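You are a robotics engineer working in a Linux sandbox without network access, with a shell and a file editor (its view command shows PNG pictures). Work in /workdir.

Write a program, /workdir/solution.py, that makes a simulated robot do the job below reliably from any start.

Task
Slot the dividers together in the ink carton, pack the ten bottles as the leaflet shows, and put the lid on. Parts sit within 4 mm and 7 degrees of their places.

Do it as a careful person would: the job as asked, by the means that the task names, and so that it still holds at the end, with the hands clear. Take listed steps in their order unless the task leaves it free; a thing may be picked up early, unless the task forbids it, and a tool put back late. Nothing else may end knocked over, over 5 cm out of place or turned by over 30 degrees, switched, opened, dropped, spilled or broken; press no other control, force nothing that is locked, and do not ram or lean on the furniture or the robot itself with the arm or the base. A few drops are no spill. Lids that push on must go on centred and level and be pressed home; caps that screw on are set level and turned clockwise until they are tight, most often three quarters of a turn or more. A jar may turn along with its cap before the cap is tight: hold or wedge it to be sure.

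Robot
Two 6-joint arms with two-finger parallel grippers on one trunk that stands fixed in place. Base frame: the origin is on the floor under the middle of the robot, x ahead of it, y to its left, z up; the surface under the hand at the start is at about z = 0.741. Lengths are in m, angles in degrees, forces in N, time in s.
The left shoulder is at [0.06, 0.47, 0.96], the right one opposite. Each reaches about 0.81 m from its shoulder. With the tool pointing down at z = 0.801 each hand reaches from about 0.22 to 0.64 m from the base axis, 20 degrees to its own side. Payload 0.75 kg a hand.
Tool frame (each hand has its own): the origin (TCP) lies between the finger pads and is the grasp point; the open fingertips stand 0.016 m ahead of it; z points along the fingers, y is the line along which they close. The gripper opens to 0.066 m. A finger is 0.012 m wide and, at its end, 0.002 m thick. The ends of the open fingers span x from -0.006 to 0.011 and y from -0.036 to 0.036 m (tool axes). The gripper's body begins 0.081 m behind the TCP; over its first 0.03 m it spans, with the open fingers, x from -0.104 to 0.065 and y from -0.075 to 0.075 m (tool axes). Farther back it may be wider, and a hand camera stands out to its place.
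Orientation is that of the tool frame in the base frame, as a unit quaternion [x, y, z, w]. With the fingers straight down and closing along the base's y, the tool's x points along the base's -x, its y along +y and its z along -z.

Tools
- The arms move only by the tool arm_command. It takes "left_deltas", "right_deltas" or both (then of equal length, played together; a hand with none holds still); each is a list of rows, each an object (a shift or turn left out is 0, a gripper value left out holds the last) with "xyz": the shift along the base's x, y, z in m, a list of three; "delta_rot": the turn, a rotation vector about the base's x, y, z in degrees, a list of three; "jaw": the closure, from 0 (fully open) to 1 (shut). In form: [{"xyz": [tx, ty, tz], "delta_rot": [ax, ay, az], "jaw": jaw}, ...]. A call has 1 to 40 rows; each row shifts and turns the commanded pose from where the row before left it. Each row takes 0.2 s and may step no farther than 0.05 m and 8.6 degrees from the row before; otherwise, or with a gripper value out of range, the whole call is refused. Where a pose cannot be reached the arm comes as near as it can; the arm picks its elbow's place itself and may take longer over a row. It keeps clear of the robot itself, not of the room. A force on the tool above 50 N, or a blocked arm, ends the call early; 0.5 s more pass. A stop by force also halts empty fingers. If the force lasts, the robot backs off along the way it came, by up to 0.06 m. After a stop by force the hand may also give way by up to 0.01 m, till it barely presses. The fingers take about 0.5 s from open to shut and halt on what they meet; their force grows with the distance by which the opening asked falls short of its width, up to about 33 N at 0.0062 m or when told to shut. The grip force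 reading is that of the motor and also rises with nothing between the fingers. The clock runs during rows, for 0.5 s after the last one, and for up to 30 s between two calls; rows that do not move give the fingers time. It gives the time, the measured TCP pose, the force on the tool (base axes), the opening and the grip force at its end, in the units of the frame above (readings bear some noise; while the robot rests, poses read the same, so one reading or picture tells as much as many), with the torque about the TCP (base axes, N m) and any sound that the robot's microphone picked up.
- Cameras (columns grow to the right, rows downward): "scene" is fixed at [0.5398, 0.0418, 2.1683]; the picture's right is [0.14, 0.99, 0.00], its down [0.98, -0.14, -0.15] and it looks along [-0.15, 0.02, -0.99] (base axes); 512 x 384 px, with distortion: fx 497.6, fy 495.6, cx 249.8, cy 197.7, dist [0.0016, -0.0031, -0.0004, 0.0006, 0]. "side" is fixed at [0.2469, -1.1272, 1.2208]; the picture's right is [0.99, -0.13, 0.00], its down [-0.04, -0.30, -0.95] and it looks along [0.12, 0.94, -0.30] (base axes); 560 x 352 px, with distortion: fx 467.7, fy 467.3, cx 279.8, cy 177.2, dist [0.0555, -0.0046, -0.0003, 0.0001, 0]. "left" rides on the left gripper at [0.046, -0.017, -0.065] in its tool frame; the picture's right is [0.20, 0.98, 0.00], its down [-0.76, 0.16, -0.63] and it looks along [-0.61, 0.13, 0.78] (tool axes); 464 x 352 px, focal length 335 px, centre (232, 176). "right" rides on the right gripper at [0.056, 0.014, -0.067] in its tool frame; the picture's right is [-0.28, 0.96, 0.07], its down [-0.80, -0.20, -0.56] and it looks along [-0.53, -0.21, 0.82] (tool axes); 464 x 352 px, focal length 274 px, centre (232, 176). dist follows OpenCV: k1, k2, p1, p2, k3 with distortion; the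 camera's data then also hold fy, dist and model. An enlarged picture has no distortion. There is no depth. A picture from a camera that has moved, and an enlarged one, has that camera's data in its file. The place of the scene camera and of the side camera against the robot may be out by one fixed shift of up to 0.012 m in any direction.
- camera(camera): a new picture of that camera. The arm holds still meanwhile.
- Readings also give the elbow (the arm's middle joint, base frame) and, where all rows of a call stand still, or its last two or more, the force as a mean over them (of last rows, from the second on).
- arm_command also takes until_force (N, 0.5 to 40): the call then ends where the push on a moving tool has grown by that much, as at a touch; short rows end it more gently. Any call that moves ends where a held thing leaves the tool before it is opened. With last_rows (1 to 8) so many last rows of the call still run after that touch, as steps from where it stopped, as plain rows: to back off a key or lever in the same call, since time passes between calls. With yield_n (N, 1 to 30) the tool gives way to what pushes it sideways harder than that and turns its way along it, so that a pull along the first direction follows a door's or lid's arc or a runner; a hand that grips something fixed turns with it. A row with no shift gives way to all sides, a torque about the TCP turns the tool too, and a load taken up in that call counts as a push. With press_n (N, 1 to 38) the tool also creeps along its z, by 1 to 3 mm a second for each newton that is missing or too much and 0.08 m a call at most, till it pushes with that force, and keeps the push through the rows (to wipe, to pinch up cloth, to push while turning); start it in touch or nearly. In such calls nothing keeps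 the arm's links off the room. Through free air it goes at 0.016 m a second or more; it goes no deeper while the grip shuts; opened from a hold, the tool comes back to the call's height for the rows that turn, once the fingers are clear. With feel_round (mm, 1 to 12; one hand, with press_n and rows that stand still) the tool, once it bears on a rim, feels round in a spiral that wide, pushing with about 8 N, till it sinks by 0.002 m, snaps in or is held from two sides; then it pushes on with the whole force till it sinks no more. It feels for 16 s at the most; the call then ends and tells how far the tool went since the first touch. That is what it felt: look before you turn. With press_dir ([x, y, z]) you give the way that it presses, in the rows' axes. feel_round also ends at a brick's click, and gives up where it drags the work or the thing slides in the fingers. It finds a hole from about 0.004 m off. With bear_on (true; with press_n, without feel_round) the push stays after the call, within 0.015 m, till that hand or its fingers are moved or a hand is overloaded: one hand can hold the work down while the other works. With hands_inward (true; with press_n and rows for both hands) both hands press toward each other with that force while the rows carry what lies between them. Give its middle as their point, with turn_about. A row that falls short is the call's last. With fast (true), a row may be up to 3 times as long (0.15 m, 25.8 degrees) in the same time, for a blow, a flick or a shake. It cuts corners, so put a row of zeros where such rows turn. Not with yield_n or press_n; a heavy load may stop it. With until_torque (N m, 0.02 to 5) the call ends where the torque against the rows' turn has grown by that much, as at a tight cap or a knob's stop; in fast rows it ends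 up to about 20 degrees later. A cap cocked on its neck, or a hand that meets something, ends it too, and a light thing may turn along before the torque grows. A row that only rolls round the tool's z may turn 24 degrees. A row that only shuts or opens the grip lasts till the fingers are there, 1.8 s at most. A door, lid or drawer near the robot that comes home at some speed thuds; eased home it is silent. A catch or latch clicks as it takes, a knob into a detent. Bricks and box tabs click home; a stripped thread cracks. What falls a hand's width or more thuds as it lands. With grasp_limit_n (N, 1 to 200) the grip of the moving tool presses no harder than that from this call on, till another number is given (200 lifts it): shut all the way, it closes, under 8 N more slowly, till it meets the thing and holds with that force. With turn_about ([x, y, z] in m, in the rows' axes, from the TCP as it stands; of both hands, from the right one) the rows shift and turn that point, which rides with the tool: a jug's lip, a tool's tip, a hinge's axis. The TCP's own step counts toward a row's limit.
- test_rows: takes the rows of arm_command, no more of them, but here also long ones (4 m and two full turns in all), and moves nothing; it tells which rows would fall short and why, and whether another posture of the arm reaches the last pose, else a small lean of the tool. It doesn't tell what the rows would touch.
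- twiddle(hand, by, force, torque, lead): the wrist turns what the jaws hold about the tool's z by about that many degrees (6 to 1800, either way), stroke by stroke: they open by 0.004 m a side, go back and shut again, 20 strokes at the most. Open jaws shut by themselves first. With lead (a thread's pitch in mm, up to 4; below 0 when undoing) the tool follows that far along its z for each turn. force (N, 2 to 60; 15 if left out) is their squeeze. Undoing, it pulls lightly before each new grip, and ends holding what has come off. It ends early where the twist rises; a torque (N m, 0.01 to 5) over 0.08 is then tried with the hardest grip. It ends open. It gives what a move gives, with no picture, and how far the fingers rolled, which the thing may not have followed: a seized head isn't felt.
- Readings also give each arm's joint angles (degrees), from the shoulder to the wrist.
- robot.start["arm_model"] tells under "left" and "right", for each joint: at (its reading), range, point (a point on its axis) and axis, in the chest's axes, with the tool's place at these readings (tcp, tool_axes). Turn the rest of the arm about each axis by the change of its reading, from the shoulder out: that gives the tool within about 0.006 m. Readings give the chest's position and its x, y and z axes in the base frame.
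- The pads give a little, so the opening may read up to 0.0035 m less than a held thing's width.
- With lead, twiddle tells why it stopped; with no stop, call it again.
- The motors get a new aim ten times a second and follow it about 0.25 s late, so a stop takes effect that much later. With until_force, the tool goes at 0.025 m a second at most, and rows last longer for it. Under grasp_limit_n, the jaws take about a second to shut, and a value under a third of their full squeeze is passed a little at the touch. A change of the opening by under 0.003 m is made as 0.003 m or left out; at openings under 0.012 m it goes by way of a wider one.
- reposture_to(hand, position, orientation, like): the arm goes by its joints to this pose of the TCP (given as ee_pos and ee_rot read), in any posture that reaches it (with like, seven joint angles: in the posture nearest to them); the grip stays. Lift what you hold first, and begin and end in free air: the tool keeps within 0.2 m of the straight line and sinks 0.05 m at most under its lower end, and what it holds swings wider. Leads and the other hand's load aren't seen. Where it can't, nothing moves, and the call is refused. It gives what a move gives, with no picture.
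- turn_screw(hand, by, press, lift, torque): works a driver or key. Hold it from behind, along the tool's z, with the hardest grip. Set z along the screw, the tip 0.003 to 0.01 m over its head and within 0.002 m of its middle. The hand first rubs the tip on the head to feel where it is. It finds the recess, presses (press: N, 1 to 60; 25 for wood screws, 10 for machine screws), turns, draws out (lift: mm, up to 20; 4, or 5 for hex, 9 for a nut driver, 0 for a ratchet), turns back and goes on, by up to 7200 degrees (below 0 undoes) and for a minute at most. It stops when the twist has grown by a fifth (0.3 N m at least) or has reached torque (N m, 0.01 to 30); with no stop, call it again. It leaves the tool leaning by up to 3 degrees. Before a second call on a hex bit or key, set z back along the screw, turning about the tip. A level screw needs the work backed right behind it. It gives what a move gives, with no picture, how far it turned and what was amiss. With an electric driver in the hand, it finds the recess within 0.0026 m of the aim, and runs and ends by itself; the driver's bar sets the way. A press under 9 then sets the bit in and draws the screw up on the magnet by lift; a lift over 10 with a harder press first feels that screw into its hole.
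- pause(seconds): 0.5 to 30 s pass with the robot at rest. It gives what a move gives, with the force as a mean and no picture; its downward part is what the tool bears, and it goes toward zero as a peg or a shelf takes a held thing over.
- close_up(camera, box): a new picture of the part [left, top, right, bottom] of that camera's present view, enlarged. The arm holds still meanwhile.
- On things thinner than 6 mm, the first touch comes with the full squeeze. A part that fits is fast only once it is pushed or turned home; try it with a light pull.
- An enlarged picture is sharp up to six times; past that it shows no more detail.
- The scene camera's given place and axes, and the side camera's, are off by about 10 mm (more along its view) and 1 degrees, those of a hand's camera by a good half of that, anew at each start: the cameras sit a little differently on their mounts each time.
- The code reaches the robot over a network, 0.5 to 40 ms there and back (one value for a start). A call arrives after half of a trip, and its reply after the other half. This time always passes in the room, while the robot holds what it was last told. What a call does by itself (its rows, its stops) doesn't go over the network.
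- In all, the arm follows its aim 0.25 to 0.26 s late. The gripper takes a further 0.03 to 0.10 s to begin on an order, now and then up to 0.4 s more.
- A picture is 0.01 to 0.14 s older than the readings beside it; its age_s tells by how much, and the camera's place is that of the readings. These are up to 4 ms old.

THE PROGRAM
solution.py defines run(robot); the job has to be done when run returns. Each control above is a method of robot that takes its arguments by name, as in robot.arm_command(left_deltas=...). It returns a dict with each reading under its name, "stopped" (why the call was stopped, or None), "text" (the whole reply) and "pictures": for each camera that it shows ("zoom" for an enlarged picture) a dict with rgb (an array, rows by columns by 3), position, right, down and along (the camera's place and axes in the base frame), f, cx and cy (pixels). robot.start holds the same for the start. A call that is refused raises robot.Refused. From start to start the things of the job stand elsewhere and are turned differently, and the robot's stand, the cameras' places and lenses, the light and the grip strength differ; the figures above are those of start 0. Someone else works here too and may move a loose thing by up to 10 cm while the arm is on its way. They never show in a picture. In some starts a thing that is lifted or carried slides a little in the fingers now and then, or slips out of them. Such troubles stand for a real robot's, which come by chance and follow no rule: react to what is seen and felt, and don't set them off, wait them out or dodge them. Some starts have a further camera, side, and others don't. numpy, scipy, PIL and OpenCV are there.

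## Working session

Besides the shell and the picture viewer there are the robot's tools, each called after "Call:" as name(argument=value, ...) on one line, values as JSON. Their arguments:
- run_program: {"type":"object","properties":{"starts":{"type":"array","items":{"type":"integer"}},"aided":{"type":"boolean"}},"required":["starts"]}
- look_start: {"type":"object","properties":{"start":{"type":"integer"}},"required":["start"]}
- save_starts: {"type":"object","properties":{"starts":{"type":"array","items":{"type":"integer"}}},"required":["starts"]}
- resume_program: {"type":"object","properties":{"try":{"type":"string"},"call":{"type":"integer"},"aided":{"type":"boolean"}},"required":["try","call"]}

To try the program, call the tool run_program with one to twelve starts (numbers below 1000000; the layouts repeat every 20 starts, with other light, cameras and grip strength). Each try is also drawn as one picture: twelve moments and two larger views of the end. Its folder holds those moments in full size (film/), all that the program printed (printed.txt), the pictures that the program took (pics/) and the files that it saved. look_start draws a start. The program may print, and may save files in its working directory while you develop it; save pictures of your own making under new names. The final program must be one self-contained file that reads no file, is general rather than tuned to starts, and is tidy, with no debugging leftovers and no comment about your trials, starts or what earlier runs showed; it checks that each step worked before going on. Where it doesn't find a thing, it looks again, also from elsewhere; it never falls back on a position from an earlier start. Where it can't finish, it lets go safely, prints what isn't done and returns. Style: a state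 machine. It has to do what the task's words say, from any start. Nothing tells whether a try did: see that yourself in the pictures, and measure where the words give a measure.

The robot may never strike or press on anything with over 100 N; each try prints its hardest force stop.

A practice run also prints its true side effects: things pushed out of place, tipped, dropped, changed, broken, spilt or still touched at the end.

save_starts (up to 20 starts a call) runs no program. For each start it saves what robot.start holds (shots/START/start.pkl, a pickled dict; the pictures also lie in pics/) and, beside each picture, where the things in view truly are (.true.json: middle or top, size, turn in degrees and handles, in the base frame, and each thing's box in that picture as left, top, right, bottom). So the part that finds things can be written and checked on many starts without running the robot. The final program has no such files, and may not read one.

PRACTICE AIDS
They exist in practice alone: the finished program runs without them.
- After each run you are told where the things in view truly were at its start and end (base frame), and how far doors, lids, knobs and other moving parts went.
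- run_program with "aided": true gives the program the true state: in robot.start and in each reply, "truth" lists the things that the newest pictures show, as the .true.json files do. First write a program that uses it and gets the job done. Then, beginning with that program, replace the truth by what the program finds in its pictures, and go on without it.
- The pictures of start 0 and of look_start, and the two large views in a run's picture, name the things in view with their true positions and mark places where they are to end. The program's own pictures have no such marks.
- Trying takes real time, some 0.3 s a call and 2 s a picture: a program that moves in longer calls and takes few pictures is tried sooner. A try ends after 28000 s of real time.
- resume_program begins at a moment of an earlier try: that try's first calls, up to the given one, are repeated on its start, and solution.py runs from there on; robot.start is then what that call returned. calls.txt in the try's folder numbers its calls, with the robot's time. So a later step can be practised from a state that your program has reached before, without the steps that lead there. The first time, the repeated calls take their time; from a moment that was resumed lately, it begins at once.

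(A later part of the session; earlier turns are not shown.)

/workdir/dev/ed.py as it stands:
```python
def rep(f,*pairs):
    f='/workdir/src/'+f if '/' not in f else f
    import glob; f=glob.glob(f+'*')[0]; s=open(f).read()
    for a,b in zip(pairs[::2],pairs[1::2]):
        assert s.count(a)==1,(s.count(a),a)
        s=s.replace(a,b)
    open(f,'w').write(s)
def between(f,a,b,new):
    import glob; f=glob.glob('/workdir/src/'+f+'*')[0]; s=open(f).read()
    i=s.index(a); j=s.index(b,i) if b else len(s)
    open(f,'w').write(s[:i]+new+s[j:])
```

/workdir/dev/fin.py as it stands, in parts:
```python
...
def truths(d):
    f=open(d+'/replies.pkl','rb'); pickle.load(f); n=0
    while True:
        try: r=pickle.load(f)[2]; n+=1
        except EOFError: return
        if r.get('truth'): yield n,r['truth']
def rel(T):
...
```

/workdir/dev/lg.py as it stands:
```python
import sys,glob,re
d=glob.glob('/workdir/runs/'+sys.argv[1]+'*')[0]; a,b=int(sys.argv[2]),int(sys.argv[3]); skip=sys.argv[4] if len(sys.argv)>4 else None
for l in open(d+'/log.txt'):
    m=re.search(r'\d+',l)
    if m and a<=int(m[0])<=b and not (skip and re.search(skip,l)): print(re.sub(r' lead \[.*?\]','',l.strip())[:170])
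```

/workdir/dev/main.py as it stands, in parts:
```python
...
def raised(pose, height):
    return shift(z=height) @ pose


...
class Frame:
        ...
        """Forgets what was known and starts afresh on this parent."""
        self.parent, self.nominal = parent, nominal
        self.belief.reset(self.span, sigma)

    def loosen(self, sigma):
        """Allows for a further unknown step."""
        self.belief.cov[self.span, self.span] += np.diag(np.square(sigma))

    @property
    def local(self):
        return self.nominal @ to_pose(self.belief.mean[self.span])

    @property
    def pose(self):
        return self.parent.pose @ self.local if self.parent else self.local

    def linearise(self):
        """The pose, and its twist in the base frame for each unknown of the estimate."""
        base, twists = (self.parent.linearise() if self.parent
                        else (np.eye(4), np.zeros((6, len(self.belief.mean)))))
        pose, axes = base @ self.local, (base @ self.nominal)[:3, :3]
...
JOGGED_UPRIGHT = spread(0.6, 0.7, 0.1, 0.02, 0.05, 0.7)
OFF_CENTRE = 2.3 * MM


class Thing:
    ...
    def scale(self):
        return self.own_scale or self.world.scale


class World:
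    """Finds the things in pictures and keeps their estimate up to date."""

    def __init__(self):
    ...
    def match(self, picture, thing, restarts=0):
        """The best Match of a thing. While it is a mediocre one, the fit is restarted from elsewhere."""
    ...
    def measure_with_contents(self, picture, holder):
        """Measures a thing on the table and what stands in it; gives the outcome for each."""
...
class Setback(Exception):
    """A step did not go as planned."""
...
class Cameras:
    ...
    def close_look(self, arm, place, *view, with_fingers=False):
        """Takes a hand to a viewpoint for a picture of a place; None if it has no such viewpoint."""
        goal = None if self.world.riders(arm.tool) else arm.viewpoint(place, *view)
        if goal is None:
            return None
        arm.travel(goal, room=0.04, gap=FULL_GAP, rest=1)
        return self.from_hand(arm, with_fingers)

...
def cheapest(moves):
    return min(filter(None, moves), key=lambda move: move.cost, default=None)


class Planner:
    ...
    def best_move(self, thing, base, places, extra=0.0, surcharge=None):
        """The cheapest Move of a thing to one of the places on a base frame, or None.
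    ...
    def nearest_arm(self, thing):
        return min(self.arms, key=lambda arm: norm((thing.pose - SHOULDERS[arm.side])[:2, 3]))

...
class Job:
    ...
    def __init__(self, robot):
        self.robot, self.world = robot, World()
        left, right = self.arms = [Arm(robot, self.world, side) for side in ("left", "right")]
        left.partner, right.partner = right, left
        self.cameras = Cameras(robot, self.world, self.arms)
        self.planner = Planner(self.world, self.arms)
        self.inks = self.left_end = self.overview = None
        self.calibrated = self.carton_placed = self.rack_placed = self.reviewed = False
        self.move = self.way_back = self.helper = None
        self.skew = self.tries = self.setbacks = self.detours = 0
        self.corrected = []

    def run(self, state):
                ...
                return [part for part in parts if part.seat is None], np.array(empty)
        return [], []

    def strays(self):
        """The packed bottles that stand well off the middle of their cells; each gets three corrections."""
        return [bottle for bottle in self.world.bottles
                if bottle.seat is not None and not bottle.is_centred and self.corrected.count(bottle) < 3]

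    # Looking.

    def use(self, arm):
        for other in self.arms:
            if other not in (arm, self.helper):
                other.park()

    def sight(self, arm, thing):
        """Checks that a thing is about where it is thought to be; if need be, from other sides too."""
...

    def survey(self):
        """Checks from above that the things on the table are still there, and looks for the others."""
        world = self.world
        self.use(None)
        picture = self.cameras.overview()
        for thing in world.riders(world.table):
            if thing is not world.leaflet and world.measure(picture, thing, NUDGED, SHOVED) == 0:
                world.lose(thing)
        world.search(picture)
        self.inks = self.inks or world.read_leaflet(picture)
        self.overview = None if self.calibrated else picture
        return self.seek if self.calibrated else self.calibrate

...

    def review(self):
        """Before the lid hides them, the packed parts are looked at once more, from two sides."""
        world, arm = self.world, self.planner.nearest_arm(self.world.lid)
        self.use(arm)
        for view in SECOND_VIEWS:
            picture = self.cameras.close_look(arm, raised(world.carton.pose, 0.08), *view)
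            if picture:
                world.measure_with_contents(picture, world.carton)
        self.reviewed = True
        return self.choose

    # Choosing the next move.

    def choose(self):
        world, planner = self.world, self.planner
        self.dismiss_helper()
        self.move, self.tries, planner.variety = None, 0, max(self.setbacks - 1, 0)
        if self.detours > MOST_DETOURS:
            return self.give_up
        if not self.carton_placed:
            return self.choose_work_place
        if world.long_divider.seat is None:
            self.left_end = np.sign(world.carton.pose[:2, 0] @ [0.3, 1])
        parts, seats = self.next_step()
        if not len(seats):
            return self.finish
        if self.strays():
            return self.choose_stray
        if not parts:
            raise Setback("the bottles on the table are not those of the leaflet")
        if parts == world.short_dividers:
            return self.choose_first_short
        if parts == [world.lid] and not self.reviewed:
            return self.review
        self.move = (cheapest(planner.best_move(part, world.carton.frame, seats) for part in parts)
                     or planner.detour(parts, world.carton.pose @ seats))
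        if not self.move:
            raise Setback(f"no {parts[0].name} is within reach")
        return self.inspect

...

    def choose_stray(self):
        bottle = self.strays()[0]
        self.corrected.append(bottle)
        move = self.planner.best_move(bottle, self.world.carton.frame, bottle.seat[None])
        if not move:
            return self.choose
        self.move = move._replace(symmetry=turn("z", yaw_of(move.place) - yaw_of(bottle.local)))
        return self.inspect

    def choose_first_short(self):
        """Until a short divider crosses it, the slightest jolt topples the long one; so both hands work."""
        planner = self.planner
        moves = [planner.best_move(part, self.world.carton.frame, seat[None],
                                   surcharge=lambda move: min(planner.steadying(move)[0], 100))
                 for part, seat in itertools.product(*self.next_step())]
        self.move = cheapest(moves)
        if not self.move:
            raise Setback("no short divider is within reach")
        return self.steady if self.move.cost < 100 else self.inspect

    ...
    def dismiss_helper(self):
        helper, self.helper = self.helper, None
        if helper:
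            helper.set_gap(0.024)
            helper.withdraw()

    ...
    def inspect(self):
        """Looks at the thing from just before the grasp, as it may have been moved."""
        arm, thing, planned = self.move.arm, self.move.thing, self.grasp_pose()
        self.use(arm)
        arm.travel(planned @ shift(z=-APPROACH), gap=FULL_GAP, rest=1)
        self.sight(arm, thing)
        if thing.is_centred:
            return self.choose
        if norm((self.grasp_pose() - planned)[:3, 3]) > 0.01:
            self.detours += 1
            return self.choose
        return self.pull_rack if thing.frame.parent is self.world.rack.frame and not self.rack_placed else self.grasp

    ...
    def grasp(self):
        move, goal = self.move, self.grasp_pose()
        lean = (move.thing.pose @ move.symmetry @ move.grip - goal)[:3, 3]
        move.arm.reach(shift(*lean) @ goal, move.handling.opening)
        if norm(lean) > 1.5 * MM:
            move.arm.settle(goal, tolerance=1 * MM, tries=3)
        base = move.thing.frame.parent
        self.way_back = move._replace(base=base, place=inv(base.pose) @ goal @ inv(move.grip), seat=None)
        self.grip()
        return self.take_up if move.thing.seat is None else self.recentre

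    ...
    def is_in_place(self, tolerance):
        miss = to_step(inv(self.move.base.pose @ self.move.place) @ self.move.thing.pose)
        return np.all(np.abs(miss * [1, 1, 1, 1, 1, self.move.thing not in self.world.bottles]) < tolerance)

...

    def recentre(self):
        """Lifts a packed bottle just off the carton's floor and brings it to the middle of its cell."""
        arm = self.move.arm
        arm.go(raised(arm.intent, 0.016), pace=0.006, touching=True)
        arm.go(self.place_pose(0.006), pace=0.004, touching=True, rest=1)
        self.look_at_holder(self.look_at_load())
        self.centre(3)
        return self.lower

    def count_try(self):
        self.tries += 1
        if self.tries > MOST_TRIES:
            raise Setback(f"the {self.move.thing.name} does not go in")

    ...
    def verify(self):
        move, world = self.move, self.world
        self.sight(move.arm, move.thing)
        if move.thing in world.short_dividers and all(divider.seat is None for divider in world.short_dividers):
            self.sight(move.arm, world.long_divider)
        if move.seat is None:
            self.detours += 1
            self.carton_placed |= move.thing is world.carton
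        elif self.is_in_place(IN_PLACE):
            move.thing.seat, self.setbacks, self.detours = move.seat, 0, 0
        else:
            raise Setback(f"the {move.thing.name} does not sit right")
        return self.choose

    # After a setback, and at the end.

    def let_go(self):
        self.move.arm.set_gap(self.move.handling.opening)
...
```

```bash
cd /workdir/dev; python3 lg.py 036_start710 755 773 'blue|black|long' | cut -c1-190; python3 - <<'E'
from fin import *
import re
for s in ('616','710','706','707','704'):
    d='/workdir/runs/036_start'+s; L=open(d+'/log.txt').read(); st=[(int(a),b) for a,b in re.findall(r'(?m)^(\d+) t\d+ (\w+)>',L)]; last={}; out=[]
    for n,T in truths(d):
        for name,p,e,y,t in rel([u for u in T if 'lid' not in u['name']]):
            if 'short' in name:
                k=int(np.floor(p[0]/42))
                if abs(y-last.setdefault(k,y))>=2: out.append('%d %s #%d %.0f>%.0f'%(n,next(b for a,b in st if a>=n),k,last[k],y)); last[k]=y
    print(s,'; '.join(out))
E
```

```text
see 755 carton q0.73 n209 [-0.5 0.1 -0.1 0 0 0] sd [0.5 0.1 0.2 0.1 0.1 0.1]
see 755 short divider q0.85 n82 [0.3 -0.5 0.1 0.1 0 0] sd [0.5 1.4 0.5 1.4 0.4 0.2]
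see 755 short divider q0.79 n37 [-0.1 0.7 0.1 0.5 0 0.2] sd [1 1.1 0.5 1.2 0.4 0.4]
see 755 short divider q0.83 n82 [-0.1 0.3 0.1 0.2 0 0.7] sd [0.5 0.8 0.4 0.8 0.4 0.3]
see 755 short divider q0.83 n123 [0.2 0.5 0.2 0.8 -0.1 0.2] sd [0.5 1.4 0.4 1.4 0.3 0.2]
see 755 red bottle q0.72 n137 [0.4 -0.3 0.1 0 0 0] sd [0.2 0.2 0.3 0.1 0.1 2.8]
see 755 red bottle q0.82 n106 [0 -0.2 0.2 0 0 0] sd [0.2 0.2 0.3 0.1 0.1 2.5]
see 755 red bottle q0.69 n95 [-0.1 -0.1 0.1 0 0 0] sd [0.3 0.2 0.3 0.1 0.2 2.3]
755 t1101 VERIFY>choose est [2.7 0.6 0.2 0 0 0] true-est [1.1 -0.3 0.6] tilt 0
755 t1101 CHOOSE>choose_stray
755 t1101 CHOOSE_STRAY>inspect right red bottle cost 0.7 at [279.9 -1.2] -> seat [42.3 -21.3 140] q [67.5 38.8 79.1 -2.6 55.1 22.4] tilt 5
mv 756 r [275.1 -5.1 886.2] off [-1.9 -0.6 -1.4 -0.3 -0.2 0.3] --+++- gap 66.1 F [5.6 15.3 -2]
see 757 carton q0.78 n257 [-0.6 0.2 -0.1 0 0 0.1] sd [0.1 0.1 0.2 0.1 0.1 0.1]
see 757 short divider q0.79 n128 [0 0.1 0.3 0.9 -0.1 -0.2] sd [0.5 1.4 0.5 1.4 0.4 0.2]
see 757 short divider q0.81 n37 [0 0.2 0.1 0.8 0 0.1] sd [0.8 0.8 0.4 0.9 0.4 0.4]
see 757 short divider q0.80 n111 [0.2 0.5 0.2 1.1 -0.1 -0.1] sd [0.5 1.4 0.4 1.4 0.3 0.2]
see 757 red bottle q0.78 n119 [0.2 -0.2 0 0 0 0] sd [0.2 0.3 0.3 0.1 0.1 2.9]
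see 757 red bottle q0.67 n103 [0.2 0 0.3 0 0 0] sd [0.2 0.2 0.3 0.1 0.1 1.6]
see 757 red bottle q0.76 n120 [-0.3 -0.3 0.1 0 0 0] sd [0.2 0.1 0.3 0.1 0.1 2.6]
see 757 red bottle q0.74 n139 [0.1 -0.4 0.1 0 0 0] sd [0.2 0.2 0.3 0.1 0.1 2.4]
757 t1105 INSPECT>grasp
mv 758 r [278.6 -3.8 861.9] off [-0.1 -0.8 -0.9 -0.1 -0.1 0] -+++-- gap 36.1 F [0.1 1.4 4.1]
mv 759 r [280.7 -1.5 843.6] off [1 0.3 -1.2 -0.1 0.2 0] -+++-- gap 36.1 F [-0.9 2.3 4.3]
mv 760 r [282.5 -1 822.5] off [1.4 -0.7 -0.4 -0.4 -0.1 -0.5] -++--+ gap 36.1 F [1.2 2.2 3.4]
mv 761 r [280.4 0.6 817.8] off [-1 0.6 -0.1 0.3 0 0.2] ++++-- gap 36.1 F [2 1.8 3.9]
mv 762 r [279.6 1 817.4] off [-0.8 0.4 -0.4 0.2 0.1 -0.1] ++++-- gap 21 F [-1.2 -2.7 3.5]
762 t1110 GRASP>recentre
mv 763 r [279.8 1.3 832.5] off [-0.6 0.8 -1.3 -0.4 0.3 0.2] +--++- gap 21 F [0.3 0.4 -7.8]
mv 764 r [281.1 2.2 820.8] off [0.3 -0.6 -1.9 -0.1 -0.1 -0.2] ++---+ gap 21 F [-4.3 -11.4 1.5]
see 765 red bottle q0.68 n73 [-2.5 -0.5 0.5 -0.4 1.8 0] sd [0.5 0.2 0.3 0.2 0.5 0.3]
see 765 carton q0.83 n202 [-0.1 0.1 -0.1 0 0 -0.1] sd [0.1 0.1 0.2 0.1 0.1 0.1]
see 765 short divider q0.87 n89 [0.1 0.3 0.2 0.3 0.1 -0.1] sd [0.5 1.4 0.5 1.5 0.4 0.2]
see 765 short divider q0.85 n36 [-0.4 0.3 0.1 0.7 0 -2.1] sd [0.5 1.5 0.4 1.5 0.3 0.2]
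see 765 red bottle q0.74 n105 [0.1 0.1 0.5 0 0 0] sd [0.2 0.1 0.2 0.1 0.1 1.7]
see 765 red bottle q0.76 n102 [-0.2 0 0 0 0.1 0] sd [0.3 0.2 0.2 0.1 0.1 2.5]
mv 766 r [281.7 3.3 821.6] off [0.8 -1.3 -1.1 -0.4 0.1 -0.2] +0+--+ gap 21 F [1.9 2.7 -1.2]
mv 767 r [281.7 3.5 821.7] off [0.1 -0.9 0.2 -0.3 0.2 0.1] +0+--+ gap 21 F [0.4 0.8 0.1]
mv 768 r [281.2 5.1 821.7] off [-0.4 0.6 0.2 0.1 0 -0.1] +0+--+ gap 21 F [-0.2 -1.3 0.2]
768 t1116 RECENTRE>lower
mv 769 r [281.6 6.7 817.4] off [0.4 1.7 0.6 0.3 -0.2 0.3] +++--+ gap 21 F [0.9 0.8 6.5]
769 t1116 LOWER>release est [-2.7 0.2 1.1 -0.4 -0.8 0.2] true-est [-0.2 1.2 -0.3] tilt 2
mv 770 r [281.1 5.5 812.4] off [-0.1 0.4 -4.4 0.1 -0.1 0.3] +++--+ gap 36.1 F [1 2.4 2]
mv 771 r [277.5 2.7 861.6] off [-0.3 0.8 -0.6 0 -0.3 0.3] +---++ gap 36.1 F [1.3 0.6 -6.6]
mv 772 r [275.1 1.8 881.7] off [-1.5 1.4 -0.3 0 0.2 0.3] ---++- gap 66.1 F [-1.7 0.4 -6.6]
772 t1120 RELEASE>verify
see 773 carton q0.78 n253 [0.2 0 0 0 0 0.1] sd [0.1 0.1 0.2 0.1 0.1 0.1]
see 773 short divider q0.80 n128 [0 0.7 0.1 -1.7 0.1 -0.8] sd [0.5 0.5 0.5 0.5 0.4 0.2]
see 773 short divider q0.79 n50 [-0.1 0.8 0.1 -0.7 0 0.5] sd [1 0.9 0.5 1 0.4 0.4]
see 773 short divider q0.60 n114 [3.1 2.3 0.1 0.4 0 -7.9] sd [0.7 2.1 0.6 2.2 0.5 0.3]
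see 773 red bottle q0.81 n113 [0.2 0 -0.1 0 0 0] sd [0.2 0.3 0.3 0.1 0.1 3]
see 773 red bottle q0.78 n127 [0.3 -0.2 0.3 -0.1 0 0] sd [0.2 0.1 0.3 0.1 0.1 1.9]
see 773 red bottle q0.66 n157 [4.6 0.2 0.6 0 0 0] sd [0.2 0.1 0.3 0.1 0.1 0.7]
see 773 red bottle q0.74 n138 [0 -0.2 0.2 0 0 0] sd [0.2 0.2 0.3 0.1 0.1 2.6]
PRINT 773 Setback: the red bottle does not sit right.
616 424 LOWER #-2 0>-2; 465 GRASP #0 0>-4; 513 RECENTRE #-1 0>-5; 517 RECENTRE #0 -4>-2; 652 RECENTRE #0 -2>-5
710 463 LOWER #0 1>-3; 545 LOWER #-1 0>2; 695 RECENTRE #0 -3>-5; 748 RECENTRE #-1 2>7; 748 RECENTRE #0 -5>-3; 762 GRASP #-1 7>5; 764 RECENTRE #-1 5>3; 766 RECENTRE #-1 3>1; 769 LOWER #-1 1>-4; 794 RECENTRE #-1 -4>-6
706 415 RECENTRE #1 0>4; 707 GRASP #-2 0>-2; 708 RECENTRE #-2 -2>-6; 729 RECENTRE #-1 0>-5; 732 RECENTRE #-2 -6>-4; 734 RECENTRE #-2 -4>3; 735 LOWER #-1 -5>-2; 748 RECENTRE #0 0>-4
707 418 RECENTRE #1 0>2; 522 RECENTRE #-1 1>3; 570 GRASP #-1 3>-4
704 492 LOWER #-1 0>2; 586 GRASP #-1 2>0; 590 RECENTRE #-2 -1>1; 694 RECENTRE #-1 0>3
```

```bash
cd /workdir/dev; python3 - <<'E'
from ed import *
rep('40','''OFF_CENTRE = 2.3 * MM
''','','''    @property
    def is_centred(self):
        return self.seat is not None and norm((self.local - self.seat)[:2, 3]) < OFF_CENTRE

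''','','''        return self.own_scale or self.world.scale
''','''        return self.own_scale or self.world.scale

    def offset_from(self, place):
        """How far to the side of a place on its parent frame the thing is."""
        return norm((self.local - place)[:2, 3])
''')
between('70','''    def strays(self):''','''    # Looking.''','')
between('70','''    def choose_stray(self):''','''    def choose_first_short''','')
between('70','''    def recentre(self):''','''    def count_try''','')
between('70','''    def review(self):''','''    # Choosing the next''','''    def review(self):
        """Before the lid hides them, checks that no bottle has been pushed out of its place."""
        self.look_over_carton(self.planner.nearest_arm(self.world.lid))
        worst = max(self.world.bottles, key=lambda bottle: bottle.offset_from(bottle.seat))
        self.reviewed = worst.offset_from(worst.seat) < IN_PLACE[0]
        if not self.reviewed:
            worst.seat = None
        return self.choose

''')
rep('70','''        self.corrected = []
''','','''        if self.strays():
            return self.choose_stray
''','','''        if thing.is_centred:
            return self.choose
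''','','''self.take_up if move.thing.seat is None else self.recentre''','self.take_up',
'''    def survey(self):''','''    def look_over_carton(self, arm):
        self.use(arm)
        for view in SECOND_VIEWS:
            picture = self.cameras.close_look(arm, raised(self.world.carton.pose, 0.08), *view)
            if picture:
                self.world.measure_with_contents(picture, self.world.carton)

    def survey(self):''',
'''        self.move = (cheapest(planner.best_move(part, world.carton.frame, seats) for part in parts)
''','''        parts = [part for part in parts if part.frame.parent is world.carton.frame] or parts
        self.move = (cheapest(planner.best_move(part, world.carton.frame, seats) for part in parts)
''','''        if move.seat is None:
            self.detours += 1
            self.carton_placed |= move.thing is world.carton
        elif self.is_in_place(IN_PLACE):
            move.thing.seat, self.setbacks, self.detours = move.seat, 0, 0
        else:
            raise Setback(f"the {move.thing.name} does not sit right")
        return self.choose
''','''        if move.seat is None:
            self.detours += 1
            self.carton_placed |= move.thing is world.carton
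            return self.choose
        if move.thing.offset_from(move.seat) > 2.3 * MM:
            self.dismiss_helper()
            self.look_over_carton(move.arm)
        if move.thing.offset_from(move.seat) > 3.2 * MM or not self.is_in_place(IN_PLACE):
            raise Setback(f"the {move.thing.name} does not sit right")
        move.thing.seat, self.setbacks, self.detours = move.seat, 0, 0
        return self.choose
''')
E
python3 - <<'E'
import re,glob,numpy as np,collections
D=collections.defaultdict(list)
for d in sorted(glob.glob('/workdir/runs/03[126]*')):
    for l in open(d+'/log.txt'):
        m=re.match(r'\d+ t\d+ CHOOSE\w*>\w+ \w+ (\w+).*-> (\w+)',l)
        if m: cur=m[1] if m[2]=='seat' and 'STRAY' not in l else None
        m=re.match(r'(\d+) t\d+ VERIFY>choose est \[(.*?)\]',l)
        if m and cur: D[cur].append(np.array(m[2].split(),float))
for k,v in D.items(): v=np.array(v); print(k,len(v),np.sort(np.hypot(v[:,0],v[:,1]))[::-1][:8].round(1),abs(v[:,2:]).max(0))
E
python3 lg.py 036_start614 82 185 'mv|bottle|short|lid' | cut -c1-170
```

```text
long 23 [1.9 1.3 1.3 1.3 1.2 1.  1.  0.9] [0.1 0.3 0.1 0.7]
short 92 [2.6 1.5 1.3 1.3 1.2 1.1 1.1 1.1] [1.4 0.4 2.5 1. ]
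blue 92 [2.2 1.9 1.9 1.9 1.8 1.7 1.7 1.7] [2.1 0.6 0.7 0. ]
black 46 [2.6 2.4 1.6 1.6 1.5 1.4 1.3 1.1] [2.9 0.8 0.9 0.1]
red 92 [2.3 2.1 2.1 1.9 1.9 1.8 1.8 1.7] [2.3 0.8 0.8 0. ]
lid 23 [2.1 2.1 1.7 1.6 1.5 1.3 1.3 1.2] [1.5 0.3 0.5 0.4]
see 82 carton q0.68 n364 [0.8 0.5 -0.1 0 0 0.1] sd [0.8 0.1 0.2 0.1 0.1 0.1]
82 t163 VERIFY>choose est [-0.2 0.9 0 0 0 0]
82 t163 CHOOSE>inspect left long divider cost 0.7 at [397 357.2] -> seat [0 0 0] q [-54.2 47.9 66.4 -4.9 66.7 -81] tilt 0
see 85 rack q0.78 n75 [0.7 -0.5 -0.2 0 0 0] sd [0.2 0.1 0.3 0.1 0.1 0.1]
see 85 long divider q0.77 n445 [-0.3 0.1 0.1 0 0 0] sd [0.2 0.2 0.3 0.2 0.2 0.1]
see 85 long divider q0.77 n505 [-0.1 0 0.1 0 0 0] sd [0.2 0.2 0.3 0.2 0.2 0.1]
85 t175 INSPECT>pull_rack
85 t175 PULL_RACK>grasp
90 t180 GRASP>take_up
see 92 rack q0.84 n33 [-0.4 0 1.3 -0.6 -2 -0.3] sd [0.9 2 1.6 1.5 0.6 0.8]
93 t183 TAKE_UP>carry
94 t187 CARRY>align
see 95 long divider q0.75 n193 [1.6 0 0.5 0 0.1 0.2] sd [0.4 0.1 0.5 0.1 0.5 0.2]
see 98 long divider q0.77 n152 [0 0 0 0 0 0] sd [0.4 0.1 0.5 0.1 0.5 0.2]
see 98 carton q0.87 n135 [0 0.5 0.2 0 0 0] sd [1.8 0.1 0.2 0.1 0.1 0.2]
99 t191 ALIGN>lower est [-0.1 -0.3 63.2 0 0 -17] true-est [-74.3 -0.6 0.9] tilt 1
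106 t209 LOWER>back_off est [-0.7 -1.6 50.6 -0.3 0 -17.2] true-est [-73.8 0.6 -7.5] tilt 10
107 t211 BACK_OFF>carry
108 t212 CARRY>align
see 109 long divider q0.72 n148 [-6.4 -0.1 0.9 -0.1 10 0] sd [0.5 0.1 0.5 0.1 0.6 0.2]
see 112 long divider q0.74 n144 [0.1 0 0 0 -0.1 0] sd [0.5 0.1 0.5 0.1 0.6 0.2]
see 112 carton q0.93 n130 [0.1 0 0.1 0 0 -0.8] sd [2.3 0.1 0.2 0.1 0.1 0.1]
114 t216 ALIGN>lower est [-0.2 0.8 64.2 0.2 0 -16.8] true-est [-73.3 -0.9 -0.1] tilt 0
120 t231 LOWER>back_off est [0.7 -1.4 51.6 -0.2 -0.3 -16.9] true-est [-72.3 0.1 -3.5] tilt 8
121 t233 BACK_OFF>carry
122 t234 CARRY>align
see 123 long divider q0.64 n138 [-4.8 -0.1 0.9 -0.1 7.8 -0.1] sd [0.6 0.1 0.5 0.1 0.7 0.2]
see 126 long divider q0.64 n137 [-0.1 0.1 0 0.1 0.1 0] sd [0.6 0.1 0.5 0.1 0.7 0.2]
see 126 carton q0.93 n114 [0.1 -0.1 0.2 0 0 -1] sd [2.8 0.1 0.2 0.1 0.1 0.1]
see 128 carton q0.48 n274 [0 0 0 0 0 0] sd [2.8 0.5 0.4 0.1 0.1 0.2] FAIL
PRINT 128 Setback: the carton is not where it was.
129 t245 RECOVER>survey
see 141 carton q0.50 n701 [-1.5 0 0 0 0 0.1] sd [0.6 0.1 0.6 0 0 0.1]
see 141 rack q0.86 n231 [0.5 0 -0.1 0.3 0.7 0.4] sd [0.2 0.3 0.8 0.3 0.4 0.1]
141 t258 SURVEY>seek missing [] ['red', 'black', 'blue']
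141 t258 SEEK>carry
142 t266 CARRY>align
see 143 long divider q0.66 n131 [0.5 0 0.2 0 -0.2 -0.1] sd [0.6 0.1 0.5 0.1 0.7 0.2]
see 146 long divider q0.66 n141 [-0.6 0 -0.3 0.1 0.6 0.1] sd [0.6 0.1 0.5 0.1 0.7 0.2]
see 146 carton q0.93 n121 [0.1 -0.3 0.3 0 0 -0.1] sd [1.7 0.1 0.2 0.1 0.1 0.1]
see 148 carton q0.48 n272 [0 0 0 0 0 0] sd [1.7 0.5 0.4 0.1 0.1 0.2] FAIL
PRINT 148 Setback: the carton is not where it was.
149 t278 RECOVER>survey
see 161 carton q0.50 n701 [0 0 0 0 0 0] sd [1.6 0.3 0.6 0 0 0.1] FAIL
see 161 rack q0.87 n228 [-0.1 0 0.1 0 0.2 0] sd [0.2 0.3 0.8 0.2 0.3 0.1]
161 t290 SURVEY>seek missing [] ['red', 'black', 'blue']
161 t290 SEEK>carry
162 t299 CARRY>align
see 163 long divider q0.52 n144 [0.2 0 0.3 0 -0.5 0] sd [0.6 0.1 0.6 0.2 0.8 0.2]
see 166 long divider q0.51 n136 [-0.6 0 -0.5 0 0.8 0] sd [0.6 0.1 0.6 0.2 0.8 0.2]
see 166 carton q0.91 n168 [-0.5 0.1 0 0 0 0.1] sd [0.4 0.1 0.2 0.1 0.1 0.1]
see 168 carton q0.70 n493 [0.6 -0.1 0.1 0 0 0] sd [0.4 0.2 0.3 0.1 0.1 0.1]
see 168 long divider q0.66 n358 [0.1 -0.2 0.2 -0.1 -0.1 0.2] sd [1.2 0.3 1.1 0.3 0.6 0.2]
171 t316 ALIGN>lower est [-0.5 1.4 61.5 0.5 0.1 16.9] true-est [-0.5 -0.6 -0.4] tilt 1
175 t320 LOWER>straighten est [-0.2 0.1 35.3 0.2 0.1 17] true-est [-0.3 -0.9 -0.2] tilt 0
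see 177 long divider q0.64 n132 [-0.5 0.2 -0.2 0.1 0.5 -0.1] sd [0.5 0.1 0.5 0.1 0.7 0.2]
see 177 carton q0.76 n171 [-0.2 -0.2 0.1 0 0 -0.1] sd [1.3 0.1 0.1 0.1 0.1 0.1]
see 179 long divider q0.72 n134 [1.1 -0.1 0.2 -0.1 -0.9 -0.1] sd [0.6 0.1 0.5 0.1 0.7 0.2]
see 179 carton q0.91 n147 [0 0.1 0 0 0 0] sd [2 0.1 0.1 0.1 0.1 0.1]
181 t324 STRAIGHTEN>lower est [-0.3 0.1 36.6 0.2 -0.3 0] true-est [-0.5 0.4 0.5] tilt 0
184 t328 LOWER>stand_up est [1.4 0.1 0.2 0.1 -0.3 0.3] true-est [-0.7 0.8 -0.1] tilt 0
```

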